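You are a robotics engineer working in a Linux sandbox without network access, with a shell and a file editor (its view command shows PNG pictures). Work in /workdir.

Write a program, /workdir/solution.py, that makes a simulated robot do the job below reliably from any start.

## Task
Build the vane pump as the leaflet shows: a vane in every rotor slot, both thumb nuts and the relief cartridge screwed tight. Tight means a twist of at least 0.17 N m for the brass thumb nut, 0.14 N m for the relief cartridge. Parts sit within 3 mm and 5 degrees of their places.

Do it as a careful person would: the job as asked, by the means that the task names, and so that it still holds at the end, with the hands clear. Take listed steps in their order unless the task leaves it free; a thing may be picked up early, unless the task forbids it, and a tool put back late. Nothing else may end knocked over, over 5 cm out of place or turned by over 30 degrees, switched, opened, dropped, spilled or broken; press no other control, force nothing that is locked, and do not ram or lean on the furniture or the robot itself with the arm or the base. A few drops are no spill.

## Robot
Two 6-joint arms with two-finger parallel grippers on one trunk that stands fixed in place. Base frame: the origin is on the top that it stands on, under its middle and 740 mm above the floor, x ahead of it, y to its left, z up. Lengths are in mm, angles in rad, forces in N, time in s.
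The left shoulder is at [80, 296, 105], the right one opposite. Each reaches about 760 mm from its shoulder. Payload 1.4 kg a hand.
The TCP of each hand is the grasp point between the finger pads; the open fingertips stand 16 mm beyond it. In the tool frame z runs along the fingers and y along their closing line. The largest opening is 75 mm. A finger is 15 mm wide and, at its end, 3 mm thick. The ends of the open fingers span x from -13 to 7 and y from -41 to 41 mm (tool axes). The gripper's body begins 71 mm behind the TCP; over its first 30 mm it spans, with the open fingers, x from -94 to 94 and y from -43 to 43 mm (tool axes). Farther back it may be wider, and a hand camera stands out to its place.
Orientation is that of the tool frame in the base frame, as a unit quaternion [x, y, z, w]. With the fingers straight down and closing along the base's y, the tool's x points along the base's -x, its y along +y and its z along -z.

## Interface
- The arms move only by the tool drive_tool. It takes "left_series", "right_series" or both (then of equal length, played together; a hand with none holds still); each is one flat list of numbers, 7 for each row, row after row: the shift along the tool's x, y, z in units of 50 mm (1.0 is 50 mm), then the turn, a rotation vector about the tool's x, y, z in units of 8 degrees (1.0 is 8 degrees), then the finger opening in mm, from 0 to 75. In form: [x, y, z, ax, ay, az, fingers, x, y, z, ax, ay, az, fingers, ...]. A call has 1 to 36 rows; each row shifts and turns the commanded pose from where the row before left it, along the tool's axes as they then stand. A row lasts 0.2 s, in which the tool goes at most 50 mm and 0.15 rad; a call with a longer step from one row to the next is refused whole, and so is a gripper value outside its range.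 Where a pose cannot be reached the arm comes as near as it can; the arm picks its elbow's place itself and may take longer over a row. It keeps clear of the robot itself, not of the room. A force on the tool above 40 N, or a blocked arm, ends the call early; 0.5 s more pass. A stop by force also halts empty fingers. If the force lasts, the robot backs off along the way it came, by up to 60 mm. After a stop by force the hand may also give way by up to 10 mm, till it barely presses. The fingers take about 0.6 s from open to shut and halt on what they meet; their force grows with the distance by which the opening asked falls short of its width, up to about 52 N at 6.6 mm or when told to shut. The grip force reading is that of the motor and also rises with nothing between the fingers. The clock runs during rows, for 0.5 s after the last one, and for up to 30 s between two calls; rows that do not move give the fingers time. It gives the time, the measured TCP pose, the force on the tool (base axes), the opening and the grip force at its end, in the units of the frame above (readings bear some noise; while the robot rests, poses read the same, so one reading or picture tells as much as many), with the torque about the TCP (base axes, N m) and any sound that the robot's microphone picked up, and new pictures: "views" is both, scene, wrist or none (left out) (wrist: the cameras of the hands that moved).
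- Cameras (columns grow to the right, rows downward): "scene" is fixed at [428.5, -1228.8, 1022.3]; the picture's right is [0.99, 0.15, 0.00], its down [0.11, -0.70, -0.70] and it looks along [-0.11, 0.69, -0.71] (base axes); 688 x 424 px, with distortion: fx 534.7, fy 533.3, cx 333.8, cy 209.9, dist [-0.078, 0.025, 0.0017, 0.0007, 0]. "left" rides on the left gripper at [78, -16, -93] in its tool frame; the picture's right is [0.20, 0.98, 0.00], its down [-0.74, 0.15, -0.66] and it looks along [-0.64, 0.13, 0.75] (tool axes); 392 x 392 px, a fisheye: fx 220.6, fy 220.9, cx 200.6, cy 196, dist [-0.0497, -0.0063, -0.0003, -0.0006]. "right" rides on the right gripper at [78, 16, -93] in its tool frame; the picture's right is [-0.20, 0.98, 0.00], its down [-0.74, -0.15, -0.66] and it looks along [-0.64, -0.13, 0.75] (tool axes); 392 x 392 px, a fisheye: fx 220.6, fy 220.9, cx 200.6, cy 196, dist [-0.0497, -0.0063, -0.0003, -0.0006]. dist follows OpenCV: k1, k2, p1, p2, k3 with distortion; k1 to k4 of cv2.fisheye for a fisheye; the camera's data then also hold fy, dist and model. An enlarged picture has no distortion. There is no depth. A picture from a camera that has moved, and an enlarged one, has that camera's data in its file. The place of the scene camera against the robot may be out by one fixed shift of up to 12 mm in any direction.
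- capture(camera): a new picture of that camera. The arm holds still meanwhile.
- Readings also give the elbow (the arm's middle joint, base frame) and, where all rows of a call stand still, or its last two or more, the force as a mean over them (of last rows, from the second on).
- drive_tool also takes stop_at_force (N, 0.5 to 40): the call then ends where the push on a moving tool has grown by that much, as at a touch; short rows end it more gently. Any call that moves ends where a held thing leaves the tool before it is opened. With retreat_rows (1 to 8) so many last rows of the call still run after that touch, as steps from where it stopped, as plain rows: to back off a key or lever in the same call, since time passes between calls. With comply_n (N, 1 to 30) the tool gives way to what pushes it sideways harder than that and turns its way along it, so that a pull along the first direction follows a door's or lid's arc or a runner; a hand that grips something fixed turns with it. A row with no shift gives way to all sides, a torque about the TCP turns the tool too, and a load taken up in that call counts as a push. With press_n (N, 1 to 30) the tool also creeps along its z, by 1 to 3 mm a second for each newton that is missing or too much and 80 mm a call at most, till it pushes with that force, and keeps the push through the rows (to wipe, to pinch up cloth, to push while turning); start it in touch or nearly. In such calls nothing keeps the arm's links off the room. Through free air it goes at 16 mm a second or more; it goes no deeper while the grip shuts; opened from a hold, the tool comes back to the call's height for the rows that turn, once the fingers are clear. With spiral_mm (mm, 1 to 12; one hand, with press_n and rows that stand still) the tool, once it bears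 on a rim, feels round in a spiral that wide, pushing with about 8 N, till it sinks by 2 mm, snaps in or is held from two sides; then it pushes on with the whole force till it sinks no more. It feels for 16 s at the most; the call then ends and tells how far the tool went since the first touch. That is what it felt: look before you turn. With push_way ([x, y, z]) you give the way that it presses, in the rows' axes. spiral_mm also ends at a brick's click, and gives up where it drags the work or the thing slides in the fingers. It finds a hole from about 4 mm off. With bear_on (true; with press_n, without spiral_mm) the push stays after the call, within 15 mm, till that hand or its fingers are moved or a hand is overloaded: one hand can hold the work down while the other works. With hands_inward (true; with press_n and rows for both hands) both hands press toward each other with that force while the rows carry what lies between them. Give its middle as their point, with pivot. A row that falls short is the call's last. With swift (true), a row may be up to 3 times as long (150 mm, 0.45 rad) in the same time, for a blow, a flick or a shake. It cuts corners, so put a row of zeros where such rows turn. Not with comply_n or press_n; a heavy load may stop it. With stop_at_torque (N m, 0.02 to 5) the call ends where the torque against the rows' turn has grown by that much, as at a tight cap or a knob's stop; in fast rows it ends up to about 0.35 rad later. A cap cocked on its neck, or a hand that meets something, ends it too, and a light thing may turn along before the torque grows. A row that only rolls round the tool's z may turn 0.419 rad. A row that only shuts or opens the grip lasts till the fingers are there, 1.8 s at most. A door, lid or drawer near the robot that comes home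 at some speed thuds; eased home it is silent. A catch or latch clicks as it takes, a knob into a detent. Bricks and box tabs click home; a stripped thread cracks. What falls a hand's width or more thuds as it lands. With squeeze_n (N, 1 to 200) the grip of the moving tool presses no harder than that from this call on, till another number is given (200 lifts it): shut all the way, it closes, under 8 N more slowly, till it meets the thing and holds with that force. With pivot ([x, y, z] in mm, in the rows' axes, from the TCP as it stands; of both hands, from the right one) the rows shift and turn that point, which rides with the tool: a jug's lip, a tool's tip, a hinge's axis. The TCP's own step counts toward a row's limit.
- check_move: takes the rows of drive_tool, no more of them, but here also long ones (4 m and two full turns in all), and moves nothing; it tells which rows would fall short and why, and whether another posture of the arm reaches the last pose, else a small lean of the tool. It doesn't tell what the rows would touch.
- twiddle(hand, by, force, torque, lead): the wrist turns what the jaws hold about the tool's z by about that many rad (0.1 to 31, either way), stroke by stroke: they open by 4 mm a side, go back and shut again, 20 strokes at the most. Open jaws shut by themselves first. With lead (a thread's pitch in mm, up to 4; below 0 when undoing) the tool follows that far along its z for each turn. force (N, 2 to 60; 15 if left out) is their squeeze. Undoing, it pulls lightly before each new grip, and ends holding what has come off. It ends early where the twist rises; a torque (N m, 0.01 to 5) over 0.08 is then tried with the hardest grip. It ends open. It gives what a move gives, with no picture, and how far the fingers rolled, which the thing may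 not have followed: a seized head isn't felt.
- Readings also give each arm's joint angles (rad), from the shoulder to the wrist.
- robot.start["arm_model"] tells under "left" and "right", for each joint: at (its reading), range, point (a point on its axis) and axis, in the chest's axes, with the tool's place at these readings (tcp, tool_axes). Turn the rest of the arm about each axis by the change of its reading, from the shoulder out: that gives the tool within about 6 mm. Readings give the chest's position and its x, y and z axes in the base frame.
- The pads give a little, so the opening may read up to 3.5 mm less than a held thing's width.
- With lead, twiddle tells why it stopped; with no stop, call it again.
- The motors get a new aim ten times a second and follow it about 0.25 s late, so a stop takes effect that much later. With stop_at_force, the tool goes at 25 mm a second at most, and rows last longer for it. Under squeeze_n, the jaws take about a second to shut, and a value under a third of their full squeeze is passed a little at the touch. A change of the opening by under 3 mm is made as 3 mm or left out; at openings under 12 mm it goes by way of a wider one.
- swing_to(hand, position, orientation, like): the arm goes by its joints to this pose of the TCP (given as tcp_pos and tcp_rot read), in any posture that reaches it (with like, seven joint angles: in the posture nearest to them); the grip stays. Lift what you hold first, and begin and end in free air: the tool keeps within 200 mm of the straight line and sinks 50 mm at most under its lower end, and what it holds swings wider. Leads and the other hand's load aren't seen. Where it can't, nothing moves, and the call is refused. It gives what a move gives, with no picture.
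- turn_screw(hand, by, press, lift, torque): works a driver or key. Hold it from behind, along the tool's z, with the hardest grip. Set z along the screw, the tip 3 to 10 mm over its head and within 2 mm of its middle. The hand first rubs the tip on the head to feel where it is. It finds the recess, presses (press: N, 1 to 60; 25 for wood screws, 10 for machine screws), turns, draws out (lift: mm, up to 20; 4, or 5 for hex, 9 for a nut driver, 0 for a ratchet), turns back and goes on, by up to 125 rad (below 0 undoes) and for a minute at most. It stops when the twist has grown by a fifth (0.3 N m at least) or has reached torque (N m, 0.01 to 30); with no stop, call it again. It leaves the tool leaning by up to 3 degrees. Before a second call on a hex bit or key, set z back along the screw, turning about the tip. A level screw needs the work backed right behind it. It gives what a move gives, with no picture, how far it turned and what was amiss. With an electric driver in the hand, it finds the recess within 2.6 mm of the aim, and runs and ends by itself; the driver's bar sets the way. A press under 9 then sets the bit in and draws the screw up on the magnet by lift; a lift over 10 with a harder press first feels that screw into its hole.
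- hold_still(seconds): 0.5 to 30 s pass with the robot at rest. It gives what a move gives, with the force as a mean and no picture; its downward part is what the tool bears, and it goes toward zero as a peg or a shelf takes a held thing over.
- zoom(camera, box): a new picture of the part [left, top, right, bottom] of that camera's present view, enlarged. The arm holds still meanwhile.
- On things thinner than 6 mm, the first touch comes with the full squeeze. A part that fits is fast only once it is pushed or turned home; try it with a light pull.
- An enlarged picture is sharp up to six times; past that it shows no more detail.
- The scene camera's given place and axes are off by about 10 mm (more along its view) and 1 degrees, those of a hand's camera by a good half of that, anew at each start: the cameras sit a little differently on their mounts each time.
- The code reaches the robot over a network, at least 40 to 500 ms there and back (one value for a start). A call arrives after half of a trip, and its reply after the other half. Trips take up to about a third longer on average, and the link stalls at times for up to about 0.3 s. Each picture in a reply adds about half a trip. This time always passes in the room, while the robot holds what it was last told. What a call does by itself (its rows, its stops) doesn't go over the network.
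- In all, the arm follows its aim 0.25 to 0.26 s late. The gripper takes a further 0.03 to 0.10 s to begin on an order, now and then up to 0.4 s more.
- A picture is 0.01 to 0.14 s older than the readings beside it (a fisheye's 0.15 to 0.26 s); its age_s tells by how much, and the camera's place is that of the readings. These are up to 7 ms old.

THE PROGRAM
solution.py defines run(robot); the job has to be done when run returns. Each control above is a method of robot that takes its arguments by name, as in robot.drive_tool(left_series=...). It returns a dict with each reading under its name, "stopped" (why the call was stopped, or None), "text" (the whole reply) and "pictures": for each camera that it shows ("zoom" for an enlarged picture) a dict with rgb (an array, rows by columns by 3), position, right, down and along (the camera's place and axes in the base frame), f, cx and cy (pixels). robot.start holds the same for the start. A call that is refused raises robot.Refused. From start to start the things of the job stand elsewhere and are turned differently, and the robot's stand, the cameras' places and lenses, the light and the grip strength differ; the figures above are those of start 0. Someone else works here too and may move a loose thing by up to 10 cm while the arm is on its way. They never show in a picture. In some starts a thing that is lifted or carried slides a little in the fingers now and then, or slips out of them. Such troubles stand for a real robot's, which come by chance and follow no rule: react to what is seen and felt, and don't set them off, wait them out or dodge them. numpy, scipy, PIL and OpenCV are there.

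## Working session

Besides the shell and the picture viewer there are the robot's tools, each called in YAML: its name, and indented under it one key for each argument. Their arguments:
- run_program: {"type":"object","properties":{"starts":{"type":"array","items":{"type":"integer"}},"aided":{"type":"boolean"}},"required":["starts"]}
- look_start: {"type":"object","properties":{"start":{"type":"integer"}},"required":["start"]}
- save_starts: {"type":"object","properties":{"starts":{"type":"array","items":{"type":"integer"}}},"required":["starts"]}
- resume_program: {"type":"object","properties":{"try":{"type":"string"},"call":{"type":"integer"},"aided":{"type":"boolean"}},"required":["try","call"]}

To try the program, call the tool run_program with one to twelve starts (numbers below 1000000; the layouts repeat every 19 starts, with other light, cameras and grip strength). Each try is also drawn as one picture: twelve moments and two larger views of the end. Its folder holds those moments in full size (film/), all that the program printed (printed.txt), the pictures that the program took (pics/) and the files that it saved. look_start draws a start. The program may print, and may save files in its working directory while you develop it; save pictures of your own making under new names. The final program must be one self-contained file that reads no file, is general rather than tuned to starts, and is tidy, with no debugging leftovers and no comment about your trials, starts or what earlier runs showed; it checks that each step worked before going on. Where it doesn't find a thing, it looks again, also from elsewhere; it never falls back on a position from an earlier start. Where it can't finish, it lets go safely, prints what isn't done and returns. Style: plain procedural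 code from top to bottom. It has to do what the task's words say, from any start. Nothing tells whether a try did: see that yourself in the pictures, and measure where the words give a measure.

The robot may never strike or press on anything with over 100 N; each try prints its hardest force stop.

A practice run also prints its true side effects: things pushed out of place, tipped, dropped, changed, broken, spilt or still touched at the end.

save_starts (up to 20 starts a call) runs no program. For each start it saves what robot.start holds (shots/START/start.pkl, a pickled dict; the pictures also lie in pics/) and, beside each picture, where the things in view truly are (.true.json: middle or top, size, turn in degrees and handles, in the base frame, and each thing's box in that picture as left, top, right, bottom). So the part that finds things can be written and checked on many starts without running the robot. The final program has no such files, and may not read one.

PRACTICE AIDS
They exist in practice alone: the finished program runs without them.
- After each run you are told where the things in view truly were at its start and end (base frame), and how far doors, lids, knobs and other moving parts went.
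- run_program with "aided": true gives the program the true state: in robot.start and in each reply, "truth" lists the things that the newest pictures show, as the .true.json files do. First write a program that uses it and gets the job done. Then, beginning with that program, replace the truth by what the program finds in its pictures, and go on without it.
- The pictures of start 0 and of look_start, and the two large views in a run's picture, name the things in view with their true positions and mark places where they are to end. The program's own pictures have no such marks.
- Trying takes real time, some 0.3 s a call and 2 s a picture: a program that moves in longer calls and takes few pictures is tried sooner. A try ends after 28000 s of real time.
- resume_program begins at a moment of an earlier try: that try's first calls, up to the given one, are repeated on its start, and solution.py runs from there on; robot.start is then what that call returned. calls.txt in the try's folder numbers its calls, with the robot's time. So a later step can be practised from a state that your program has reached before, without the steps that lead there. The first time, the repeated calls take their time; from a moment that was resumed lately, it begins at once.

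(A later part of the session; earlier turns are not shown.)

```bash
cd /workdir; cat src/c_vision.py
```

```text
# ---------------------------------------------------------------- fitting shapes to pictures
# A view is an enlarged picture (which has no distortion) with the pose of its camera.

def make_view(picture, camera):
    rgb = np.asarray(picture['rgb'])[..., :3]
    return Record(rgb=rgb, T=camera, f=picture['f'], centre=np.array([picture['cx'], picture['cy']]), edges=None)


def slopes(rgb):
    """How steeply the colour changes at each pixel, and in which direction."""
    smooth = cv2.GaussianBlur(np.asarray(rgb, np.float32), (0, 0), 0.7)
    gx, gy = (cv2.Scharr(smooth, cv2.CV_32F, dx, 1 - dx, scale=1 / 32) for dx in (1, 0))
    xx, xy, yy = (gx * gx).sum(2), (gx * gy).sum(2), (gy * gy).sum(2)
    return np.sqrt(np.hypot(xx - yy, 2 * xy)), 0.5 * np.arctan2(2 * xy, xx - yy)


def project(view, points):
    d = (points - view.T[:3, 3]) @ view.T[:3, :3]
    return view.centre + view.f * d[..., :2] / np.maximum(d[..., 2:], 1e-3)


def in_picture(view, uv, margin=2):
    return ((uv > margin) & (uv < np.array(view.rgb.shape[1::-1]) - 1 - margin)).all(-1)


def sample(image, uv):
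    """The image's values at a list or a grid of places."""
    uv = np.asarray(uv, np.float32)
    if uv.ndim == 2:
        grid = np.resize(uv, (len(uv) // 1000 + 1, 1000, 2))
        return sample(image, grid).reshape(-1, *image.shape[2:])[:len(uv)]
    return cv2.remap(image, uv[..., 0], uv[..., 1], cv2.INTER_LINEAR, borderMode=cv2.BORDER_REPLICATE)


def seen_edges(eye, shape, T, screens=()):
    """The rows of the shape's edge table that show to the eye when the shape is at T."""
    back = inv(T)
    e = shape.edges
    to_eye = unit(moved(back, eye) - e[:, :3])
    a, b = (to_eye * e[:, 6:9]).sum(1), (to_eye * e[:, 9:12]).sum(1)
    e = e[(a * b < 0) | ((e[:, 12] > 0) & (a > 0.08) & (b > 0.08))]
    e = e[~hidden(moved(back, eye), e[:, :3] + 3 * e[:, 13:] * unit(moved(back, eye) - e[:, :3]), shape.solids)]
    return e[~hidden(eye, moved(T, e[:, :3]), [s for screen in screens for s in screen.solids])]


def picture_edges(view):
    """The edge points of the picture, with their normals and how clear each is (0 to 1)."""
    if view.edges is None:
        size, angle = slopes(view.rgb)
        grain = max(2., 3 * np.percentile(size[::3, ::3], 35))
        j, i = np.nonzero((size > grain) & (size > 0.3 * cv2.dilate(size, np.ones((5, 5)))))
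        uv, normals = np.c_[i, j].astype(float), np.c_[np.cos(angle[j, i]), np.sin(angle[j, i])]
        left, right = (sample(size, (uv + s * normals)) for s in (-1, 1))
        mid = size[j, i]
        peak = (mid > left) & (mid >= right) & in_picture(view, uv)
        uv += normals * (0.5 * (left - right) / np.minimum(left + right - 2 * mid, -1e-6))[:, None]
        clear = (mid[peak] - 0.8 * grain) / (mid[peak] + 0.8 * grain)
        view.edges = Record(uv=uv[peak], normals=normals[peak], clear=clear, tree=cKDTree(uv[peak]))
    return view.edges


def pair_edges(view, rows, T, reach):
    """Pairs the edge rows of a shape at T with the picture's edge points within reach pixels."""
    points = moved(T, rows[:, :3])
    uv = project(view, points)
    along = project(view, points + rows[:, 3:6] @ T[:3, :3].T) - uv
    half = norm(along, axis=1)
    across = unit(along[:, ::-1] * [1, -1])
    edges = picture_edges(view)
    lists = edges.tree.query_ball_point(uv, np.hypot(half, reach))
    i = np.repeat(np.arange(len(uv)), [len(near) for near in lists])
    j = np.concatenate([[], *lists]).astype(int)
    d = edges.uv[j] - uv[i]
    agree = (edges.normals[j] * across[i]).sum(1) ** 2
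    keep = (abs((d * along[i]).sum(1)) <= half[i] ** 2) & (agree > 0.8)
    i, j, d, agree = i[keep], j[keep], d[keep], agree[keep]
    to_camera = inv(view.T) @ T
    c = moved(to_camera, rows[:, :3])
    pull = np.c_[across, -(across * c[:, :2]).sum(1) / c[:, 2]] * view.f / c[:, 2:] @ to_camera[:3, :3]
    return Record(J=np.c_[pull, np.cross(rows[:, :3], pull)], length=2 * half, row=i, point=j,
                  offset=(d * across[i]).sum(1), clear=edges.clear[j] * np.minimum(1, 8 * (agree - 0.8)))


def pair_weights(pairs, moves, width):
    """How much each pair counts once the rows have moved across themselves by so many pixels."""
    near = np.exp(-0.5 * ((pairs.offset - moves[pairs.row]) / width) ** 2)
    weights = pairs.clear * near / (np.bincount(pairs.point, near)[pairs.point] + 0.15)
    claimed = np.bincount(pairs.row, weights, len(moves))
    return weights / np.maximum(claimed / (pairs.length + 0.5), 1)[pairs.row]


def fit(sights, T, spread, widths=(5, 3, 2, 1.3, 0.9, 0.7), anchor=None):
    """Moves a thing from T till its edges lie on those of the pictures.

    A sight is a view, the thing's shape in it, and the shapes that may hide it there.
    spread is how far (mm and rad, in the shape's axes) it may plausibly be from the anchor, or
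    from T. The result holds the pose and its covariance, the length in pixels of the edges that
    should show, and the share of them that was found.
    """
    anchor = T if anchor is None else anchor
    prior = np.diag(1 / np.asarray(spread, float) ** 2)
    result = Record(T=T, score=0., length=0., cov=inv(prior))
    for width in widths:
        paired = []
        for view, shape, screens in sights:
            rows = seen_edges(view.T[:3, 3], shape, T, screens)
            rows = rows[in_picture(view, project(view, moved(T, rows[:, :3])))]
            if len(rows):
                paired.append(pair_edges(view, rows, T, 3 * width + 1))
        if not paired:
            return result
        length = sum(pairs.length.sum() for pairs in paired)
        noise = width ** 2 * max(5., length / 150)
        away, step = twist(inv(anchor) @ T), np.zeros(6)
        for _ in range(6):
            info, push = prior, -prior @ away
            for pairs in paired:
                weights = pair_weights(pairs, pairs.J @ step, width) / noise
                info = info + (pairs.J.T * np.bincount(pairs.row, weights, len(pairs.J))) @ pairs.J
                push = push + pairs.J.T @ np.bincount(pairs.row, weights * pairs.offset, len(pairs.J))
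            step = np.linalg.solve(info, push)
        T = T @ pose(step[:3], step[3:])
        found = sum(pair_weights(pairs, pairs.J @ step, 0.6).sum() for pairs in paired)
        result = Record(T=T, score=found / length, length=length, cov=inv(info))
    return result


def top_view(view, centre, half, z, grain):
    """The picture as seen from above on the level z, and which of its pixels are real."""
    ticks = np.arange(-int(half / grain), int(half / grain) + 1) * grain
    x, y = np.meshgrid(centre[0] + ticks, centre[1] + ticks)
    uv = project(view, np.dstack([x, y, np.full_like(x, z)]))
    shrink = grain * view.f / norm(view.T[:3, 3] - [*centre[:2], z])
    rgb = cv2.GaussianBlur(view.rgb, (0, 0), 0.35 * shrink) if shrink > 1.5 else view.rgb
    return sample(rgb, uv.clip(-9, 2000)), in_picture(view, uv)


def direction_maps(rgb, real):
    """For each of 12 directions, how clearly an edge of that direction runs near each pixel."""
    size, angle = slopes(rgb)
    ridge = size > 0.75 * cv2.dilate(size, np.ones((3, 3)))
    clear = np.maximum(size - 1.5, 0) * ridge * real
    clear = clear / (clear + 6)
    maps = []
    for k in range(12):
        m = (clear * np.cos(angle - k * PI / 12) ** 12).astype(np.float32)
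        m = cv2.GaussianBlur(cv2.dilate(m, np.ones((2, 2)), anchor=(k % 2, k % 2)), (0, 0), 0.9)
        maps.append(m - 0.5 * cv2.blur(m, (15, 15)))
    return maps


def search(view, shape, T, radius, turns, grain, screens=(), keep=3):
    """The best poses for the shape within radius of T, level with it and turned by one of turns."""
    eye = view.T[:3, 3]
    corners = moved(T, corners_of(shape))
    z = corners[:, 2].mean()
    layouts = []
    for turn in turns:
        U = pose(T[:3, 3], (0, 0, turn)) @ shift(*-T[:3, 3]) @ T
        rows = seen_edges(eye, shape, U, screens)
        rows = rows[::len(rows) // 250 + 1]
        ends = [moved(U, rows[:, :3] + s * rows[:, 3:6]) - eye for s in (0, 0.1)]
        a, b = (eye[:2] + e[:, :2] * (z - eye[2]) / np.minimum(e[:, 2:], -1) for e in ends)
        directions = np.round(np.arctan2((a - b)[:, 0], (b - a)[:, 1]) / (PI / 12)).astype(int) % 12
        layouts.append((U, np.round((a - T[:2, 3]) / grain).astype(int).clip(-300, 300), directions))
    r = int(radius / grain) + 1
    n = r + max(abs(cells).max(initial=0) for _, cells, _ in layouts) + 1
    maps = direction_maps(*top_view(view, T[:2, 3], (n + 0.5) * grain, z, grain))
    scores = np.zeros((len(layouts), 2 * r + 1, 2 * r + 1), np.float32)
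    for score, (_, cells, directions) in zip(scores, layouts):
        for (i, j), k in zip(cells + n - r, directions):
            score += maps[k][j:j + 2 * r + 1, i:i + 2 * r + 1]
        score /= max(len(cells), 1)
    best = []
    for _ in range(keep):
        k, j, i = np.unravel_index(scores.argmax(), scores.shape)
        best.append((scores[k, j, i], shift((i - r) * grain, (j - r) * grain) @ layouts[k][0]))
        scores[max(k - 2, 0):k + 3, max(j - 4, 0):j + 5, max(i - 4, 0):i + 5] = -1
    return best
```

```bash
cd /workdir; cat src/d_arm.py src/e_plan.py
```

```text
# ---------------------------------------------------------------- the arms
# Joints, from the shoulder out: swing, shoulder, elbow, wrist pitch, wrist yaw, roll.

LOWEST = np.array([-2.5, -1.5, 0.32, -1.5, -1.5, -2.02])
HIGHEST = np.array([2.5, 2.0, 3.0, 1.505, 1.5, 2.02])
AXES = (2, 1, 1, 1, 0, 2)
UPPER_ARM, FOREARM, WRIST, HAND = 264., (245., 60.), 74., np.array([44., 0., 166.3])
FRICTION = np.array([5.5, 15.5, 12.5, 8.5, 9.5, 10.5]) / 1000  # how far a joint trails its command
BACKLASH = np.array([2.7, 1., 0.1, 1.1, 2., 2.2]) / 1000
STIFFNESS = np.array([80., 80., 80., 10., 10., 10.]) * 1000  # N mm / rad
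DOWN = rot_y(PI)

world = Record()


def other_arm(arm):
    return world.arms[arm is world.arms[0]]


def link_poses(arm, q):
    """The frames of the six joints, and last that of the tool."""
    frames = [shift(*arm.base) @ rot_z(q[0])]
    frames.append(frames[-1] @ shift(20) @ rot_y(q[1]))
    frames.append(frames[-1] @ shift(0, 0, UPPER_ARM) @ rot_y(q[2] - PI / 2))
    frames.append(frames[-1] @ shift(FOREARM[0], 0, FOREARM[1]) @ rot_y(q[3] - PI / 2))
    frames.append(frames[-1] @ shift(0, 0, -WRIST) @ rot_x(q[4]))
    frames.append(frames[-1] @ rot_z(q[5]))
    return frames + [frames[-1] @ DOWN @ shift(*HAND)]


def tool_pose(arm, q):
    return link_poses(arm, q)[-1]


def joints_for(arm, T):
    """The joint angles that put the tool at T; not numbers where the arm is too short."""
    w = T[:3, 3] - T[:3, :3] @ HAND - arm.base
    swing = np.arctan2(w[1], w[0])
    M = rot_z(-swing) @ T @ DOWN
    pitch = np.arctan2(M[0, 2], M[2, 2])
    out, up = np.hypot(w[0], w[1]) - 20 + WRIST * sin(pitch), w[2] + WRIST * cos(pitch)
    fore = np.hypot(*FOREARM)
    bend = (out ** 2 + up ** 2 - UPPER_ARM ** 2 - fore ** 2) / (2 * UPPER_ARM * fore)
    if abs(bend) > 1:
        return np.full(6, np.nan)
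    bend = np.arccos(bend)
    shoulder = np.arctan2(out, up) - np.arctan2(fore * sin(bend), UPPER_ARM + fore * cos(bend))
    elbow = bend + np.arctan2(FOREARM[1], FOREARM[0])
    return np.array([swing, shoulder, elbow, pitch + PI - shoulder - elbow,
                     -np.arcsin(np.clip(M[1, 2], -1, 1)), np.arctan2(M[1, 0], M[1, 1])])


def joint_torques(frames, point, force, first=0):
    """What a force at a point of the arm, beyond joint number first, does to the joints up to it."""
    levers = np.array([point - F[:3, 3] for F in frames[:6]])
    axes = np.array([F[:3, k] for F, k in zip(frames, AXES)])
    return (np.cross(levers, force) * axes).sum(1) * (np.arange(6) <= first)


def joint_errors(arm, q, belief=None):
    """How far the true joint angles lie from those read: six offsets, and sag under the arm's weight."""
    errors = (world.belief if belief is None else belief)[arm.slots]
    frames = link_poses(arm, q)
    weights = [(1, (frames[1] + frames[2])[:3, 3] / 2, 12), (2, (frames[2] + frames[3])[:3, 3] / 2, 10),
               (4, frames[4][:3, 3], 9), (5, moved(frames[6], (-30, 0, -100)), 9)]
    load = sum(joint_torques(frames, point, -weight * UP, joint) for joint, point, weight in weights) / 1000
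    return errors[:6] + load * [0, errors[6], errors[7], errors[8], errors[8], 0]


def true_joints(arm, belief=None):
    return arm.read - arm.play + joint_errors(arm, arm.read, belief)


def hand_pose(arm, belief=None):
    return tool_pose(arm, true_joints(arm, belief))


def slack(arm, q):
    """How far the true angles q are from the nearest stop of a joint; below zero beyond it."""
    if np.isnan(q[0]):
        return -1.
    errors = world.belief[arm.slots]
    read = q - errors[:6] - np.array([0, 8, 0, 0, 0, 0]) * errors[6] - np.array([0, 0, 5.6, 0, 0, 0]) * errors[7]
    return min((read - LOWEST).min(), (HIGHEST - read).min(), (q - LOWEST).min() + 0.015, (HIGHEST - q).min() + 0.015)


def camera_pose(picture):
    axes = np.c_[picture['right'], picture['down'], picture['along']]
    return pose(picture['position'], Rotation.from_matrix(axes).as_rotvec())


def read_joints(arm, reply):
    """The joint angles of a reply, refined by the place of the tool that comes with them."""
    j = reply[arm.name + '_joint angles']
    T = tool_pose(arm, [-arm.side * j[0], j[1], j[3], j[4], arm.side * (j[5] - PI / 2), arm.side * j[6]])
    T[:3, 3] += 0.7 * (reply[arm.name + '_tcp_pos'] - T[:3, 3])
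    return joints_for(arm, T)


def take_reading(reply):
    world.reply = reply
    for arm in world.arms:
        q = read_joints(arm, reply)
        arm.play = np.clip(arm.play + q - arm.read, -BACKLASH, BACKLASH)
        arm.read, arm.width = q, reply[arm.name + '_width']
    return reply


def new_arm(name, side, start):
    arm = Record(name=name, side=side, base=np.round(start['chest position']) + [60, 300 * side, 0], grip=75.,
                 held=None, doubt=25., lessons=[], failures=[], play=np.zeros(6), bias=np.zeros(6), heading=np.zeros(6),
                 friction=FRICTION.copy(), lens=start['pictures'][name], slots=slice(3, 12) if side > 0 else slice(12, 21))
    arm.read = arm.aim = read_joints(arm, start)
    arm.mount = inv(tool_pose(arm, arm.read)) @ camera_pose(arm.lens)
    return arm


def row_between(T, U, opening):
    d = twist(inv(T) @ U)
    return [round(float(x), 7) for x in (*d[:3] / 50, *d[3:] / (8 * DEG), opening)]


def send(arm, aims, grip=None, **options):
    """Commands these joint angles one after another, in as many rows as it takes."""
    arm.grip = arm.grip if grip is None else float(np.clip(grip, 0, 75))
    rows, T = [], tool_pose(arm, arm.aim)
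    for aim in aims:
        aim = np.clip(aim, LOWEST - 0.025, HIGHEST + 0.025)
        d = twist(inv(T) @ tool_pose(arm, aim))
        n = int(max(norm(d[:3]) / 42, norm(d[3:]) / 0.13)) + 1
        for k in range(1, n + 1):
            U = tool_pose(arm, arm.aim + (aim - arm.aim) * k / n)
            rows.append(row_between(T, U, arm.grip))
            T = U
        arm.aim = aim
    for k in range(0, len(rows), 36):
        series = {arm.name + '_series': sum(rows[k:k + 36], [])}
        reply = take_reading(world.robot.drive_tool(**series, **options))
        if reply['stopped']:
            anchor(arm)
            raise Trouble('the %s arm was stopped: %s' % (arm.name, reply['stopped']))
    return reply


def anchor(arm):
    """Sets the command to where the arm is, for the robot changes it at a stop and in its own motions."""
    arm.aim = arm.read.clip(LOWEST, HIGHEST)
    T = tool_pose(arm, arm.aim)
    try:
        world.robot.swing_to(hand=arm.name, position=T[:3, 3].tolist(), like=world.reply[arm.name + '_joint angles'],
                             orientation=Rotation.from_matrix(T[:3, :3]).as_quat().tolist())
    except world.robot.Refused:
        pass
    take_reading(world.robot.hold_still(seconds=0.5))


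# ---------------------------------------------------------------- keeping clear of things
# An arm is taken as a set of balls (x, y, z, radius), and all else as convex solids whose faces
# look along BEARINGS.

BEARINGS = np.vstack([np.c_[circle(cos(a), n), np.full(n, sin(a))]
                      for a, n in ((0, 16), (29.2 * DEG, 8), (60 * DEG, 4), (PI / 2, 1))])
LEVERS = np.array([450, 450, 350, 260, 200, 110])  # how far a rad of each joint moves the hand
MARGIN = 14.
HOVER = 45.
CLUTTER = 30.  # loose things stay below this height


def bounds(points, yaw=0., grow=0.):
    normals = BEARINGS @ rot_z(yaw)[:3, :3].T
    return np.c_[normals, -(points @ normals.T).max(0) - grow]


def level_bounds(z):
    return np.tile([0, 0, 1, -z], (len(BEARINGS), 1))


def balls_between(a, b, radius, n):
    return np.c_[np.linspace(a, b, n), np.full(n, radius)]


def moved_balls(T, balls):
    return np.c_[moved(T, balls[:, :3]), balls[:, 3]]


def ball_gap(a, b):
    return (norm(a[:, None, :3] - b[:, :3], axis=2) - a[:, 3:] - b[:, 3]).min()


def link_balls(frames):
    """Balls for the base and upper arm (the first seven), the forearm and the wrist."""
    base, shoulder, elbow, pitch, yaw = (F[:3, 3] for F in frames[:5])
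    return np.vstack([[*base[:2], 85, 50], balls_between(shoulder, elbow, 46, 6), balls_between(elbow, pitch, 52, 6),
                      balls_between(pitch, yaw, 45, 2)])


def hand_balls(arm, opening, load=None):
    """Balls for the hand's body (the first 17), the fingers at this opening and the points of a load, in the tool frame."""
    rows = [[x, y, -76, 20] for x in (-74, -53, -32, -11) for y in (-27, 0, 27)]
    rows += [[-48, 0, -112, 40], [-44, 0, -152, 38], [15, 0, -106, 20], [50, 0, -102, 20], [*arm.mount[:3, 3], 24]]
    finger = [[x, y, -55, 8] for x in np.linspace(-88, 0, 9) for y in (7, 19)] + [[-66, 11, -46, 8]]
    for z in (14.8, 11, 6, 0, -7, -14, -22, -32, -43):
        front, pad, outer, back = (np.interp(-z, -FINGER[:, 0], column) for column in FINGER.T[1:])
        for s in np.linspace(0, 1, int((front - back) / (4.5 + (16 - z) / 8)) + 2):
            r = max(1.2, (outer - pad) / 2 * (1 - 0.3 * s))
            finger.append([front - r / 2 + s * (back - front + r), pad + r, z, r])
    rows += [[x, side * (opening / 2 + y), z, r] for (x, y, z, r), side in product(finger, (-1, 1))]
    return np.vstack([rows] + ([] if load is None else [np.c_[load, np.zeros(len(load))]]))


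def bulk_points(kind):
    """Points that fill the bulk of a thing."""
    corners = corners_of(kind.shape)
    ticks = [np.linspace(a, b, int((b - a) / 13) + 2) for a, b in zip(corners.min(0), corners.max(0))]
    points = np.array(list(product(*ticks)))
    points[:, :2] *= kind.radius / norm(points[:, :2], axis=1, keepdims=True).clip(kind.radius)
    return points


def room_for(arm, opening=None, but=(), floor=CLUTTER):
    """What the arm has to keep clear of, apart from the things in but."""
    mast = np.vstack([np.c_[circle(r, x=x), np.full(24, z)] for x, z, r in ((0, 70, 48), (-60, 700, 30), (-300, 700, 30))])
    solids = [level_bounds(floor), bounds(mast)]
    foot = corners_of(solid((rectangle(76, 204), 3), (circle(42), 60)))
    solids += [bounds(foot + a.base * [1, 1, 0]) for a in world.arms]
    for thing in world.things:
        if thing not in but and thing.in_hand is None:
            solids += [bounds(moved(thing.T, corners), yaw_of(thing.T), thing.doubt) for corners in thing.kind.blocks]
    other = other_arm(arm)
    frames = link_poses(other, true_joints(other))
    load = None if arm.held in (None, *but) else moved(arm.held.in_hand, bulk_points(arm.held.kind))
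    return Record(planes=np.vstack(solids).astype(np.float32).T,
                  hand=hand_balls(arm, arm.width if opening is None else opening, load),
                  other=np.r_[link_balls(frames), moved_balls(frames[6], hand_balls(other, other.width)[:17]),
                              [[*moved(frames[6], (-15, y, -20)), 42] for y in (-30, 30)]])


def gaps(arm, q, room):
    """How far the arm at q is from each solid of the room, from the other arm and from itself."""
    frames = link_poses(arm, q)
    links, hand = link_balls(frames), moved_balls(frames[6], room.hand)
    balls = np.r_[links[2:], hand].astype(np.float32)
    depth = (balls[:, :3] @ room.planes[:3] + room.planes[3]).reshape(len(balls), -1, len(BEARINGS)).max(2)
    return np.r_[(depth - balls[:, 3:]).min(0), ball_gap(balls, room.other) - 40, ball_gap(hand, links[:6]) - 5]


def distance(a, b):
    return norm((a - b) * LEVERS)


def way_is_free(arm, a, b, room, ends):
    """Whether the straight way between joint angles keeps the margin, or gains it near the ends."""
    n = int(distance(a, b) / 14) + 2
    for k in sorted(range(n), key=lambda k: -(k & -k)):
        q = a + (b - a) * k / (n - 1)
        need = np.min([gap - 1.5 + 0.15 * max(distance(q, end) - 45, 0) for end, gap in ends], axis=0).clip(None, MARGIN)
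        if (gaps(arm, q, room) < need).any():
            return False
    return True


def leaning(arm, T, otherwise):
    """The joint angles that put the tool at T, leaning it outward where they must."""
    outward = rot_z(np.arctan2(*(T[:3, 3] - arm.base)[1::-1]))
    for lean in np.arange(0, 0.9, 0.05):
        q = joints_for(arm, shift(*T[:3, 3]) @ outward @ rot_y(-lean) @ outward.T @ shift(*-T[:3, 3]) @ T)
        if slack(arm, q) > 0:
            return q
    return otherwise


def raised(arm, q, height):
    return leaning(arm, shift(0, 0, height) @ tool_pose(arm, q), q)


def backed(arm, T, rise=0.):
    """The joint angles for the tool to hover over T."""
    return leaning(arm, shift(0, 0, rise) @ T @ shift(0, 0, -HOVER), joints_for(arm, T))


def permitted(arm, T, opening):
    """Whether the robot, which keeps clear of itself, lets the tool come down to T and move about there."""
    q = joints_for(arm, T)
    low, high = (p - joint_errors(arm, p) for p in (q, raised(arm, q, 60)))
    stops = [arm.aim, np.r_[0, high[1:]], high, low]
    poses = [tool_pose(arm, p) for a, b in zip(stops, stops[1:]) for p in np.linspace(a, b, 8, endpoint=False)]
    poses += [shift(x, y) @ tool_pose(arm, low) for x, y in circle(5, 4)]
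    rows = [row_between(A, B, opening) for A, B in zip(poses, poses[1:])]
    text = world.robot.check_move(**{arm.name + '_series': sum(rows, [])})['text']
    short = text.split('(')[0].replace(',', ' ').split()
    return not any(str(len(rows) - k) in short for k in range(4))


def tucked(swing, roll=0.):
    return np.array([swing, -0.42, 1.82, 1.42, 0, roll])


def route(arm, goal, start=None):
    """Joint angles by way of which the arm gets to the goal, or None."""
    start = true_joints(arm) if start is None else start
    room = room_for(arm)
    ends = [(q, gaps(arm, q, room)) for q in (start, goal)]
    stops = [[q, *(raised(arm, q, h) for h in (25, 55, 100)), tucked(q[0], q[5]), tucked(q[0])] for q in (start, goal)]
    lift = max(tool_pose(arm, q)[2, 3] for q in (start, goal))
    for q, own in zip((start, goal), stops):
        own += [raised(arm, q, lift + h - tool_pose(arm, q)[2, 3]) for h in (0, 25)]
    chance = np.random.default_rng(0)
    known = {}

    def free(a, b):
        key = a.tobytes() + b.tobytes()
        if key not in known:
            known[key] = way_is_free(arm, a, b, room, ends)
        return known[key]

    for _ in range(4):
        ways = [[start, a, b, goal] for a, b in product(*stops)]
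        for way in sorted(ways, key=lambda way: sum(map(distance, way, way[1:]))):
            if free(*way[:2]) and free(*way[2:]) and free(*way[1:3]):
                return [b for a, b in zip(way, way[1:]) if distance(a, b) > 0.5]
        for own in stops:
            guesses = [own[chance.integers(len(own))] + chance.normal(0, [0.3, 0.3, 0.3, 0.3, 0.15, 0.6]) for _ in range(10)]
            own += [q for q in guesses if slack(arm, q) > 0]
    return None


# ---------------------------------------------------------------- moving
# The joints trail their command by their friction, so the command is put ahead by that much.

def load_droop(arm, q):
    """How far the weight of the held thing pulls the joints from their command."""
    if arm.held is None:
        return 0
    frames = link_poses(arm, q)
    return joint_torques(frames, frames[6][:3, 3], -arm.held.kind.weight * UP, 5) / STIFFNESS


def follow(arm, path, grip=None, **options):
    """Moves through a list of true joint angles, a row for each."""
    aims, last = [], true_joints(arm)
    for q in path:
        arm.heading = np.where(abs(q - last) > 3e-4, np.sign(q - last), arm.heading)
        lead = arm.bias + arm.heading * (arm.friction + BACKLASH)
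        aims.append(q - joint_errors(arm, q) - load_droop(arm, q) + lead)
        last = q
    return send(arm, aims, grip, **options)


def travel(arm, goal, grip=None):
    """Moves through free air to the true joint angles goal, and learns how the joints trail."""
    way = None if np.isnan(goal[0]) else route(arm, goal)
    if way is None:
        raise Trouble('the %s arm finds no free way' % arm.name)
    path, last_leg = [true_joints(arm)], np.zeros(6)
    for q in way:
        last_leg = q - path[-1]
        n = int(max(distance(path[-1], q) / 42, abs(last_leg).max() / 0.12)) + 2
        path += [path[-1] + last_leg * sin(PI / 2 * (k + 1) / (n + 1)) ** 2 / sin(PI / 2 * n / (n + 1)) ** 2
                 for k in range(n)]
    follow(arm, path[1:] + [goal], grip)
    if abs(arm.read - arm.aim - load_droop(arm, goal)).max() > 0.06:
        anchor(arm)
        raise Trouble('the %s arm fell short' % arm.name)
    short = (goal - true_joints(arm)).clip(-0.012, 0.012) * (abs(last_leg) > 0.04)
    arm.bias = arm.bias + 0.12 * short
    arm.friction = (arm.friction + 0.06 * short * arm.heading).clip(0.6 * FRICTION, 1.5 * FRICTION)


def line(arm, T, step=10., grip=None, start=None, **options):
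    """Moves the tool straight to T, by so many mm a row."""
    start = hand_pose(arm) if start is None else start
    d = twist(inv(start) @ T)
    n = int(max(norm(d[:3]), 80 * norm(d[3:])) / step) + 1
    path = [joints_for(arm, blend(start, T, k / n)) for k in range(1, n + 1)]
    if np.isnan(path).any():
        raise Trouble('a place is beyond the reach of the %s arm' % arm.name)
    return follow(arm, path + path[-1:], grip, **options)


def nudge(arm, step, boost=0., rows=2):
    """Moves some joints by small true angles and leaves the others slack."""
    heading = np.sign(step)
    arm.heading = np.where(heading, heading, arm.heading)
    lead = heading * (arm.friction * (1 + boost) + BACKLASH) - arm.play * abs(heading)
    rest = arm.read + arm.bias - load_droop(arm, arm.read)
    return send(arm, [rest + lead + step * min(k + 1, rows - 1) / (rows - 1) for k in range(rows)])


JOINT_SETS = [np.flatnonzero(used) for used in product((0, 1), repeat=6) if 0 < sum(used) < 6]


def settle(arm, goal, point, tolerance, tries=8):
    """Nudges the joints till a point of the tool is where it would be at the true angles goal.

    tolerance is how far it may be off sideways and in height (mm), in tilt and in turn (rad).
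    Returns the miss that is left, in tolerances.
    """
    frames = link_poses(arm, goal)
    axes = np.array([F[:3, k] for F, k in zip(frames, AXES)])
    levers = moved(frames[6], point) - [F[:3, 3] for F in frames[:6]]
    J = np.r_[np.cross(axes, levers).T, axes.T] / np.repeat(tolerance, (2, 1, 2, 1))[:, None]
    boost = np.zeros(6)
    for _ in range(tries):
        before = true_joints(arm)
        miss = J @ (goal - before)
        if norm(miss) < 1:
            break
        if norm(miss) > 25:
            raise Trouble('the %s hand is far from where it was sent' % arm.name)
        plans = [(joints, np.linalg.lstsq(J[:, joints], miss, rcond=None)[0]) for joints in JOINT_SETS]
        joints, angles = min(plans, key=lambda p: norm(J[:, p[0]] @ p[1] - miss) ** 2 + norm(J[:, p[0]] * 0.0012) ** 2
                             + (p[1] @ p[1]) * 300)
        step = np.zeros(6)
        step[joints] = angles
        nudge(arm, step, boost * (np.sign(step) == arm.heading))
        boost = np.where((true_joints(arm) - before) * step < 0.3 * step ** 2, boost + 0.2, 0)
    return norm(J @ (goal - true_joints(arm)))


def set_grip(arm, opening, **options):
    return send(arm, [arm.aim], opening, **options)
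```

```bash
cd /workdir; cat src/f_look.py src/g_find.py
```

```text
# ---------------------------------------------------------------- taking pictures

def lens_pixels(lens, rays):
    """Where rays (x / z, y / z) fall in a camera's own, distorted picture."""
    K = np.array([[lens['f'], 0, lens['cx']], [0, lens['fy'], lens['cy']], [0, 0, 1]])
    rays = np.array(rays, float).reshape(1, -1, 2)
    if lens['model'] == 'fisheye':
        return cv2.fisheye.distortPoints(rays, K, np.array(lens['dist'], float))[0]
    points = np.c_[rays[0], np.ones(rays.shape[1])]
    return cv2.projectPoints(points, np.zeros(3), np.zeros(3), K, np.array(lens['dist'], float))[0][:, 0]


def lens_rays(lens, pixels):
    K = np.array([[lens['f'], 0, lens['cx']], [0, lens['fy'], lens['cy']], [0, 0, 1]])
    undistort = cv2.fisheye.undistortPoints if lens['model'] == 'fisheye' else cv2.undistortPoints
    return undistort(np.array(pixels, float).reshape(1, -1, 2), K, np.array(lens['dist'], float)).reshape(-1, 2)


def enlarge(name, lens, camera, points):
    """An enlarged picture of just that part of a camera's view in which the points lie."""
    d = moved(inv(camera), points)
    rays = (d[:, :2] / np.maximum(d[:, 2:], 1)).clip(-1.9, 1.9)
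    middle, half = (rays.min(0) + rays.max(0)) / 2, np.maximum(np.ptp(rays, axis=0) / 2, 0.05)
    if lens['model'] == 'fisheye':
        half = half.max()
    wanted = np.r_[middle - half, middle + half]
    last = np.array(lens['rgb'].shape[1::-1]) - 1.
    box = lens_pixels(lens, wanted).ravel()
    for _ in range(40):
        box = np.r_[box[:2].clip(0, last - 20), box[2:].clip(20, last)]
        got = lens_rays(lens, box[[[0, 1], [2, 1], [2, 3], [0, 3]]])
        box = box + 0.6 * lens['f'] * (np.arctan(wanted) - np.arctan(np.r_[got.min(0), got.max(0)]))
    low = box[:2].clip(0, last - 20)
    box = np.r_[low, box[2:].clip(low + 20, last)]
    reply = world.robot.zoom(camera=name, box=[float(x) for x in box])
    return make_view(reply['pictures']['zoom'], camera)


def look(arm, points, hand=None):
    """A picture of the points by the hand's camera; hand is the tool's pose in the points' frame."""
    return enlarge(arm.name, arm.lens, (hand_pose(arm) if hand is None else hand) @ arm.mount, points)


def box_points(T, size):
    return moved(T, np.array(list(product((-0.5, 0.5), repeat=3))) * size)


def calibrate_mount(arm):
    """Finds where the hand's camera truly sits from the outlines of the fingers at two openings."""
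    sights = []
    for opening in (25, 75):
        send(arm, [arm.aim] * 3, grip=opening)
        fingers = fingers_shape(arm.width)
        for y in (0,) if opening < 50 else (-42, 42):
            view = look(arm, box_points(shift(0, y, -5), (10, 55, 60)), np.eye(4))
            sights.append((view, fingers, ()))
    spread = (8, 5, 8, 0.006, 0.006, 0.006)
    along = arm.mount[:3, 2]
    fits = [fit(sights, shift(*(depth * along)), spread, (30, 20, 14, 10, 7, 5, 3, 2, 1.3, 0.9), np.eye(4))
            for depth in (0, 10, -10)]
    best = max(fits, key=lambda f: f.score)
    if best.score > 0.4:
        arm.mount = inv(best.T) @ arm.mount


# ---------------------------------------------------------------- learning the arms' errors
# world.belief holds the pump's x, y and yaw, then nine errors for each arm. Each sight of the pump,
# or of a thing that stands level on the table, corrects it.

ERROR_SPREAD = [0.025] * 6 + [0.0015, 0.003, 0.005]
MODEL_NOISE = np.diag([0.5, 0.5, 0.5, 0.003, 0.003, 0.003]) ** 2


def pump_pose(belief=None):
    x, y, yaw = (world.belief if belief is None else belief)[:3]
    return shift(x, y) @ rot_z(yaw)


def levelled(T, z=0.):
    return shift(*T[:2, 3], z) @ rot_z(yaw_of(T))


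def learn(arm, found, expected, rows=range(6)):
    """Corrects the belief by a fit made from the arm's present pose; expected(belief, T) is where the thing is."""
    in_hand, rows = inv(hand_pose(arm)) @ found.T, list(rows)
    if any(n >= len(rows) and distance(q, arm.read) < 60 for n, q in arm.lessons):
        return True

    def miss(belief):
        T = hand_pose(arm, belief) @ in_hand
        return twist(inv(expected(belief, T)) @ T)[rows]

    belief, P = world.belief, world.belief_cov
    noise = (4 * found.cov + MODEL_NOISE)[np.ix_(rows, rows)]
    for _ in range(3):
        now = miss(belief)
        H = np.array([(miss(belief + 1e-5 * e) - now) / 1e-5 for e in np.eye(len(belief))]).T
        surprise = now + H @ (world.belief - belief)
        weight = inv(H @ P @ H.T + noise)
        belief = world.belief - P @ H.T @ weight @ surprise
    if surprise @ weight @ surprise > 12 * len(rows):
        return False
    world.belief, world.belief_cov = belief, P - P @ H.T @ weight @ H @ P
    found.T = hand_pose(arm) @ in_hand
    arm.lessons.append((len(rows), arm.read))
    return True


# ---------------------------------------------------------------- looking at things

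def new_thing(kind, T, doubt):
    """doubt is how far (mm) the thing may be from T. A thing in a holder has its seat in the holder's frame."""
    thing = Record(kind=kind, T=T, doubt=doubt, rest=T[2, 3], in_hand=None, holder=None, seat=None, fitted=False,
                   seen_by=None)
    world.things.append(thing)
    return thing


def things_of(kind):
    return [thing for thing in world.things if thing.kind.name == kind.name]


def seen_at(arm, thing, T, doubt=0.):
    thing.T, thing.doubt, thing.seen_by = T, doubt, arm
    for other in world.things:
        if other.holder is thing:
            seen_at(arm, other, T @ other.seat, doubt)


def vanes_in(thing):
    """The vanes that stand in the thing, if it is their holder."""
    return [vane for vane in things_of(VANE) if thing in things_of(HOLDER) and vane.holder is thing and vane.in_hand is None]


def screens_for(arm, thing=None):
    """The shapes that may hide the thing from the hand's camera."""
    hand = hand_pose(arm)
    if arm.held is not None:
        arm.held.T = hand @ arm.held.in_hand
    others = [t for t in world.things if t not in (thing, *vanes_in(thing)) and t.kind is not COVER and t.doubt < 12]
    return [placed(hand, fingers_shape(arm.width))] + [
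        placed(shift(0, 0, -2.5 * t.fitted) @ t.T, unmarked(t.kind.shape)) for t in others]


def points_of(thing, grow=0.):
    corners = corners_of(thing.kind.shape)
    return moved(thing.T, np.vstack([corners + grow * way for way in np.r_[np.eye(3), -np.eye(3)]]))


def view_joints(arm, point, away, lean=0., side=0., roll=0.):
    """The joint angles from which the camera sees the point from so far away, if they are free."""
    bearing = np.arctan2(*(point - arm.base)[1::-1])
    in_tool = arm.mount[:3, 3] + away * unit(np.array([-0.5, 0.1 * arm.side, 0.86]))
    T = shift(*point) @ rot_z(bearing) @ rot_y(-lean) @ rot_x(side) @ rot_z(roll) @ DOWN @ shift(*-in_tool)
    q = joints_for(arm, T)
    if slack(arm, q) < 0.01 + arm.doubt / 300 or gaps(arm, q, room_for(arm)).min() < MARGIN:
        return None
    tall = [placed(t.T, unmarked(t.kind.shape)) for t in world.things
            if t.kind is LEAFLET or t.kind is PUMP and norm(point[:2] - t.T[:2, 3]) > 60]
    return None if hidden((T @ arm.mount)[:3, 3], np.array([point]), joined(*tall).solids)[0] else q


def go_to_view(arm, point, away, rolls=(0, 0.8, -0.8, 1.6, -1.6)):
    """Brings the camera to about so far from the point, as upright as it can. Tells whether it could."""
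    for farther, lean, roll in product((1, 1.2, 1.5, 1.9, 2.4), (0, 0.15, 0.3, 0.5, 0.7), rolls):
        q = view_joints(arm, point, away * farther, lean, 0, roll)
        if q is not None and route(arm, q) is not None:
            travel(arm, q)
            return True
    return False


def best_fit(sights, starts, spread, widths=(5, 3, 2, 1.3, 0.9, 0.7)):
    return max((fit(sights, T, spread, widths) for T in starts), key=lambda found: found.score)


def sight_pump(arm):
    """Measures where the pump is against the hand, and learns from it. Tells whether it was seen."""
    pump = world.pump
    pump.T = pump_pose()
    view = look(arm, points_of(pump, 3 + min(pump.doubt + arm.doubt, 25)))
    screens = screens_for(arm, pump)
    sights, T = [(view, PUMP.shape, screens)], pump_pose()
    found = fit(sights, T, (4, 4, 4, 0.03, 0.03, 0.03), (8, 5, 3, 2, 1.3, 0.9, 0.7))
    if found.score < 0.33 or arm.doubt > 3:
        starts = [U for z in (0, -arm.doubt / 3, arm.doubt / 3)
                  for _, U in search(view, PUMP.shape, shift(0, 0, z) @ T, 15 + pump.doubt + arm.doubt,
                                     np.arange(-3, 4) * 2.5 * DEG, 1.5, screens, 1)]
        found = best_fit(sights, starts + [found.T], (10, 10, 15, 0.06, 0.06, 0.06), (14, 10, 7, 5, 3, 2, 1.3, 0.9, 0.7))
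    note('pump', arm, view, found, T)
    if found.score < 0.25 or not learn(arm, found, lambda belief, T: pump_pose(belief)):
        return False
    seen_at(arm, pump, found.T)
    arm.doubt /= 3
    return True


def redness(view, T, points):
    return sample(view.rgb, project(view, moved(T, points))) @ [1, -2, 1]


def vane_shows(view, T):
    """Whether the picture is brick red where the top of a vane at T would be."""
    note('red', np.median(redness(view, T, list(product((-4, -2, 0, 2, 4), (-0.7, 0, 0.7), (23.5,))))))
    return np.median(redness(view, T, list(product((-4, -2, 0, 2, 4), (-0.7, 0, 0.7), (23.5,))))) > 8


def sight_thing(arm, thing, radius=10., turn=0.1, view=None):
    """Measures a thing that stands level on the table or in its holder. Tells whether it is there."""
    if thing in vanes_in(thing.holder):
        view = look(arm, points_of(thing, 38))
        return sight_thing(arm, thing.holder, radius, turn / 2, view) and vane_shows(view, thing.T)
    kind, T = thing.kind, levelled(thing.T, thing.T[2, 3] if thing.seen_by is arm else thing.rest)
    view = view or look(arm, points_of(thing, radius))
    shape, screens = joined(kind.shape, *[placed(vane.seat, VANE.shape) for vane in vanes_in(thing)]), screens_for(arm, thing)
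    grain = max(0.3, 1.5 * norm(view.T[:3, 3] - T[:3, 3]) / view.f)
    steps = int(min(turn, kind.period / 2) * kind.radius / (2 * grain))
    turns = np.arange(-steps, steps + 1) * 2 * grain / kind.radius
    starts = [U @ spin for _, U in search(view, shape, T, radius, turns, grain, screens, 2) for spin in kind.spins]
    spread = (3, 3, 2.5, 0.1 if kind is LYING_CARTRIDGE else 0.012, 0.012, 0.1)
    found = best_fit([(view, shape, screens)], starts, spread, (7, 5, 3, 2, 1.3, 0.9, 0.7))
    note(kind.name, arm, view, found, thing.T)
    if found.score < 0.22:
        return False
    if kind is LYING_CARTRIDGE:
        found.T = found.T @ rot_x(-np.arctan2(found.T[2, 1], found.T[2, 2]))
    if thing.rest is not None:
        learn(arm, found, lambda belief, T: levelled(T, thing.rest), (2, 4) if kind.upright else (2, 3, 4))
    seen_at(arm, thing, found.T, max(0., (norm((view.T - T)[:3, 3]) - 220) / 35))
    for twin in things_of(kind):
        if twin is not thing and twin.holder is None and norm((twin.T - thing.T)[:3, 3]) < kind.radius + twin.doubt:
            world.things.remove(twin)
    return True


def lose(thing):
    """Forgets a thing and what it holds, so that it is looked for again."""
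    world.things = [other for other in world.things if thing not in (other, other.holder)]
    world.last_seen = thing.T[:3, 3] * [1, 1, 0]
    if thing.holder is not None and thing.holder.kind is HOLDER:
        thing.holder.doubt = 10.


def sight_or_lose(arm, thing, radius, turn=0.1):
    if not sight_thing(arm, thing, radius, turn):
        if not thing.fitted:
            lose(thing)
        raise Trouble('the %s is not where it was' % thing.kind.name)


def holds(arm):
    """Whether the fingers stand as wide as they did on the thing that they took."""
    return abs(arm.width - arm.held.gripped) < min(3., 0.5 * arm.held.gripped)


def sight_held(arm, known=True):
    """Measures how the held thing sits in the fingers.

    If that is known, it is taken to sit as before or to have slid down, unless another pose fits clearly better.
    """
    if not holds(arm):
        raise Trouble('the %s has slipped out' % arm.held.kind.name)
    thing, hand = arm.held, hand_pose(arm)
    thing.T = hand @ thing.in_hand
    pads = hand @ shift(0, 0, 12) @ rot_y(np.arctan2(-hand[2, 0], -hand[2, 2]))
    view = look(arm, points_of(thing, 5))
    fingers = [placed(hand, fingers_shape(arm.width))]
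    sights = [[(view, placed(inv(pads) @ thing.T @ spin, thing.kind.shape), fingers)] for spin in thing.kind.spins]
    widths, spread = (10, 7, 5, 3, 2, 1.3, 0.9, 0.7), (1.5, 0.5, 1.5, 0.015, 0.06, 0.03)
    fits = [(0., best_fit(sight, [pads @ shift(x, 0, x) for x in (0, 1.5, -1.5)], spread, widths)) for sight in sights]
    for sight, z in product(sights if known else (), (0, 2, 4, 6)):
        fits.append((0.06 if z else 0.08, fit(sight, pads @ shift(0, 0, z), (0.1, 0.1, 0.7, 0.002, 0.004, 0.002))))
    if max(found.score for _, found in fits) < 0.3:
        far = [pads @ shift(x, 0, z) @ rot_y(a) for x, z, a in product((-4, 0, 4), (0, 4, 8), (-0.2, 0, 0.2))]
        far += [pads @ rot_z(a) for a in (-0.36, -0.18, 0.18, 0.36)]
        rough = best_fit(sights[0], far, (3, 0.5, 3, 0.06, 0.15, 0.1), (20, 14) + widths)
        fits += [(-0.06, fit(sight, rough.T, spread, widths)) for sight in sights]
    found = max(fits, key=lambda pair: pair[0] + pair[1].score)[1]
    T = found.T @ inv(pads) @ thing.T
    note('held ' + thing.kind.name, arm, view, Record(T=T, score=found.score, length=found.length), thing.T)
    if found.score < (0.1 if known else 0.2):
        raise Trouble('the %s does not sit in the fingers as it should' % thing.kind.name)
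    thing.T, thing.in_hand = T, inv(hand) @ T


def calibrate_arm(arm):
    """Looks at the pump from several sides."""
    middle = moved(world.pump.T, (20, 0, 40))
    for away, side, roll in ((300, 0, 0), (260, 0, 1.1), (250, 0.2, -1.1), (240, -0.2, 0.3), (235, 0, 1.9), (235, 0, -1.9)):
        q = next((q for lean in (0, 0.15, 0.3, 0.5, 0.7) for far in (1, 1.3)
                  if (q := view_joints(arm, middle, away * far, lean, side, roll)) is not None), None)
        if q is not None and route(arm, q) is not None:
            travel(arm, q)
            sight_pump(arm)
    if arm.doubt > 10:
        raise Trouble('the %s camera does not see the pump' % arm.name)


def note(*_):
    pass


# ---------------------------------------------------------------- finding things

def blobs(mask, least):
    """The area and middle of each patch of the mask, largest first."""
    _, _, stats, middles = cv2.connectedComponentsWithStats(mask.astype(np.uint8))
    return [(stats[k, 4], middles[k]) for k in np.argsort(-stats[:, 4]) if k and stats[k, 4] > least]


def pumps_in(view, screens):
    """Fits the pump to each blue patch that lies before the robot."""
    centre, grain = np.array([350., 0.]), 4.
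    rgb, real = top_view(view, centre, 400, 30, grain)
    r, g, b = np.moveaxis(rgb.astype(float), 2, 0)
    blue = cv2.morphologyEx((real & (b > 1.6 * r + 6) & (b > g)).astype(np.uint8), cv2.MORPH_CLOSE, np.ones((3, 3)))
    places = [centre + middle * grain - 400 for area, middle in blobs(blue, 60) if area < 2500]
    return [best_fit([(view, PUMP.shape, screens)],
                     [T for _, T in search(view, PUMP.shape, shift(*p), 60, np.arange(48) * 7.5 * DEG, 2.5, screens)],
                     (20, 20, 15, 0.04, 0.04, 0.1), (5, 3, 2, 1.3, 0.9)) for p in places[:4]]


def leaflet_in(view, screens, T, radius):
    starts = [U for x in (-radius, radius) for _, U in
              search(view, LEAFLET.shape, T @ shift(x / 2), radius, np.arange(-7, 8) * 3 * DEG, 4., screens)]
    return best_fit([(view, LEAFLET.shape, screens)], starts, (20, 20, 10, 0.02, 0.02, 0.1), (6, 4, 3, 2, 1.5))


def wide_view(arm):
    camera = hand_pose(arm) @ arm.mount
    return look(arm, moved(camera, np.c_[rectangle(190, 190), np.full(4, 100)]))


def scene_view(points):
    return enlarge('scene', world.scene, camera_pose(world.scene), points)


def find_pump_and_leaflet():
    """Looks over the bench with all three cameras, with the arms drawn in."""
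    for ahead in (0, 250, -250):
        sights = []
        for arm in world.arms:
            travel(arm, tucked(np.arctan2(ahead - arm.base[1], 320)))
        for arm in world.arms:
            sights.append((wide_view(arm), screens_for(arm)))
        sights.append((scene_view(box_points(shift(450, ahead, 130), (500, 700, 260))), []))
        pumps = [found for view, screens in sights for found in pumps_in(view, screens) if found.length > 250]
        pump = max(pumps, key=lambda found: found.score, default=None)
        if pump is None or pump.score < 0.26:
            continue
        leaflets = [leaflet_in(view, screens, levelled(pump.T) @ shift(0, 210), 80) for view, screens in sights]
        note('first', sights, pumps, leaflets)
        leaflet = max(leaflets, key=lambda found: found.score * min(found.length / 800, 1))
        if leaflet.score > 0.2:
            world.belief[:3] = *pump.T[:2, 3], yaw_of(pump.T)
            world.pump = new_thing(PUMP, pump_pose(), 30.)
            world.leaflet = new_thing(LEAFLET, levelled(leaflet.T), 40.)
            return
    raise Trouble('the pump and its leaflet were not found')


def sight_leaflet(arm):
    leaflet = world.leaflet
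    travel(arm, survey_joints(np.arctan2(*(leaflet.T[:3, 3] - arm.base)[1::-1]), True))
    view = wide_view(arm)
    found = leaflet_in(view, screens_for(arm, leaflet), leaflet.T, 40)
    note('leaflet', arm, view, found, leaflet.T)
    if found.score > 0.2:
        leaflet.T, leaflet.doubt = levelled(found.T), 10.


# What is looked for on the bench: the kind, how many there are, the least score of its fit, the area
# (mm²) of its patch, and by how much that is redder, bluer and brighter than the bench (as logarithms).
SOUGHT = [(PLATE, 1, 0.3, (1200, 7000), lambda red, blue, light: (red > 0.12) & (blue < -0.12)),
          (NUT, 2, 0.23, (130, 1400), lambda red, blue, light: (red > 0.1) & (blue < -0.17)),
          (LYING_CARTRIDGE, 1, 0.28, (130, 2200), lambda red, blue, light: (red > 0.55) & (blue > -0.2)),
          (HOLDER, 1, 0.39, (5000, 17000), lambda red, blue, light: (red > 0.07) & (blue > -0.2)),
          (BLOCK, 1, 0.52, (1200, 5000), lambda red, blue, light: (red > 0.07) & (blue > 0.02) & (light > 0.05)),
          (RING, 1, 0.38, (1800, 11000), lambda red, blue, light: (red < 0.3) & (light < -0.5)),
          (ROTOR, 1, 0.36, (600, 4500), lambda red, blue, light: (red > 0.04) & (red < 0.35) & (blue > 0.02) | (light < -0.45)),
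          (COVER, 1, 0.37, (1200, 7500), lambda red, blue, light: (blue - red > 0.1) & (light > -0.6))]
BENCH, CELL = 700, 3.5  # the half width of the bench as it is mapped round an arm, and the map's grain


def survey_joints(swing, far):
    return np.array([swing, -0.4, 1.4, 1.42, 0, 0]) if far else tucked(swing)


def missing(kind):
    number = next(number for sought, number, *_ in SOUGHT if sought.name == kind.name)
    return number - len(things_of(kind))


def bench_map(arm, view):
    """The places of the bench as this view shows them from above, their tints, and which of them show."""
    centre = view.T[:2, 3] + 300 * unit(view.T[:2, 2])
    rgb, real = top_view(view, centre, BENCH, 10, CELL)
    ticks = (np.arange(len(real)) - len(real) // 2) * CELL
    places = np.dstack([*np.meshgrid(centre[0] + ticks, centre[1] + ticks), np.full(real.shape, 10.)])
    real &= (project(view, places)[..., 1] < 0.7 * len(view.rgb)) & (norm(places - view.T[:3, 3], axis=2) < 950)
    real &= np.min([norm(places - a.base, axis=2) for a in world.arms], axis=0) < 850
    tall = [placed(t.T, unmarked(t.kind.shape)) for t in world.things if t.kind in (PUMP, LEAFLET) or t.fitted]
    behind = np.zeros_like(real)
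    behind[real] = hidden(view.T[:3, 3], places[real] - 6 * UP, joined(screens_for(arm)[0], *tall).solids)
    real &= cv2.dilate(behind.astype(np.uint8), np.ones((5, 5))) == 0
    filled = np.where(real[..., None], rgb, np.median(rgb[real], axis=0) if real.any() else 0).astype(np.uint8)
    bench = cv2.medianBlur(filled, 61) + 6.
    red, green, blue = np.moveaxis(np.log((filled + 6.) / bench), 2, 0)
    return places, (red - green, blue - green, green), real & (bench[..., 1] > 1.02 * bench[..., ::2].max(2))


def identify(arm, kind, place):
    """Fits a thing of this kind, turned any way, to an enlarged picture of the place."""
    T, radius = shift(*place[:2], kind.rest), 12 + kind.radius / 3
    view = look(arm, box_points(shift(*place), (2 * kind.radius + radius, 2 * kind.radius + radius, 30)))
    screens = screens_for(arm)
    grain = max(kind.radius / 50, 1.5 * norm(view.T[:3, 3] - place) / view.f)
    turns = np.arange(0, kind.period, 2 * grain / kind.radius)
    starts = [U @ spin for _, U in search(view, kind.shape, T, radius, turns, grain, screens) for spin in kind.spins]
    spread = (5, 5, 3 + arm.doubt / 3, 0.1 if kind.upright else 0.02, 0.02, 0.1)
    found = best_fit([(view, kind.shape, screens)], starts, spread, (7, 5, 3, 2, 1.3, 0.9, 0.7))
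    note('? ' + kind.name, arm, view, found, T)
    return view, found


def spot_things(arm):
    """Looks for the missing things from where the arm is."""
    wide = wide_view(arm)
    note('wide', arm, wide, Record(T=np.eye(4), score=0, length=0), np.eye(4))
    places, tints, real = bench_map(arm, wide)
    for kind, _, score, (least, most), has_tint in SOUGHT:
        mask = cv2.morphologyEx((has_tint(*tints) & real).astype(np.uint8), cv2.MORPH_CLOSE, np.ones((3, 3)))
        mask = cv2.morphologyEx(mask, cv2.MORPH_OPEN, np.ones((2, 2)))
        for area, middle in blobs(mask, least / CELL ** 2):
            place = places[round(middle[1]), round(middle[0])]
            taken = any(norm(t.T[:2, 3] - place[:2]) < 0.5 * t.kind.radius + 12 + 25 * (t.kind is kind)
                        for t in world.things[2:])
            if area * CELL ** 2 > most or taken or not missing(kind):
                continue
            view, found = identify(arm, kind, place)
            if found.score > score and found.length > 150:
                doubt = 2 + arm.doubt + norm(view.T[:3, 3] - place) / 50
                new_thing(kind, levelled(found.T, kind.rest), doubt)


def survey(arm, kinds):
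    """Looks all round till none of these kinds is missing."""
    for far, swing in product((False, True), (0.3, -0.5, -1.3, -2., 1.1)):
        q = survey_joints(arm.side * swing, far)
        if any(map(missing, kinds)) and gaps(arm, q, room_for(arm)).min() > MARGIN and route(arm, q) is not None:
            travel(arm, q)
            spot_things(arm)


def count_vanes(arm, holder):
    """Notes the vanes that stand in the holder. It looks from more sides while some are missing."""
    for rolls in ((0, 0.8, -0.8), (1.6, 0.8), (-1.6, -0.8)):
        if (len(things_of(VANE)) < 8 and go_to_view(arm, holder.T[:3, 3], 230, rolls)
                and sight_thing(arm, holder, 20, 0.1)):
            view = look(arm, points_of(holder, 20))
            for S in IN_POCKET:
                if vane_shows(view, holder.T @ S) and not any(np.allclose(S[:, 3], v.seat[:, 3]) for v in vanes_in(holder)):
                    vane = new_thing(VANE, holder.T @ S, 0.)
                    vane.holder, vane.seat, vane.rest, vane.seen_by = holder, S, S[2, 3], arm


def prepare(robot):
    world.robot, world.things, world.last_seen, world.scene = robot, [], None, robot.start['pictures']['scene']
    world.belief = np.r_[np.zeros(3), np.tile(np.r_[np.zeros(8), 0.01], 2)]
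    world.belief_cov = np.diag(np.r_[40, 40, 0.1, ERROR_SPREAD, ERROR_SPREAD] ** 2)
    world.arms = [new_arm('left', 1, robot.start), new_arm('right', -1, robot.start)]
    take_reading(robot.start)


def ready_arms():
    for arm in world.arms:
        travel(arm, raised(arm, true_joints(arm), 25))
        travel(arm, tucked(arm.read[0]))
        calibrate_mount(arm)
```

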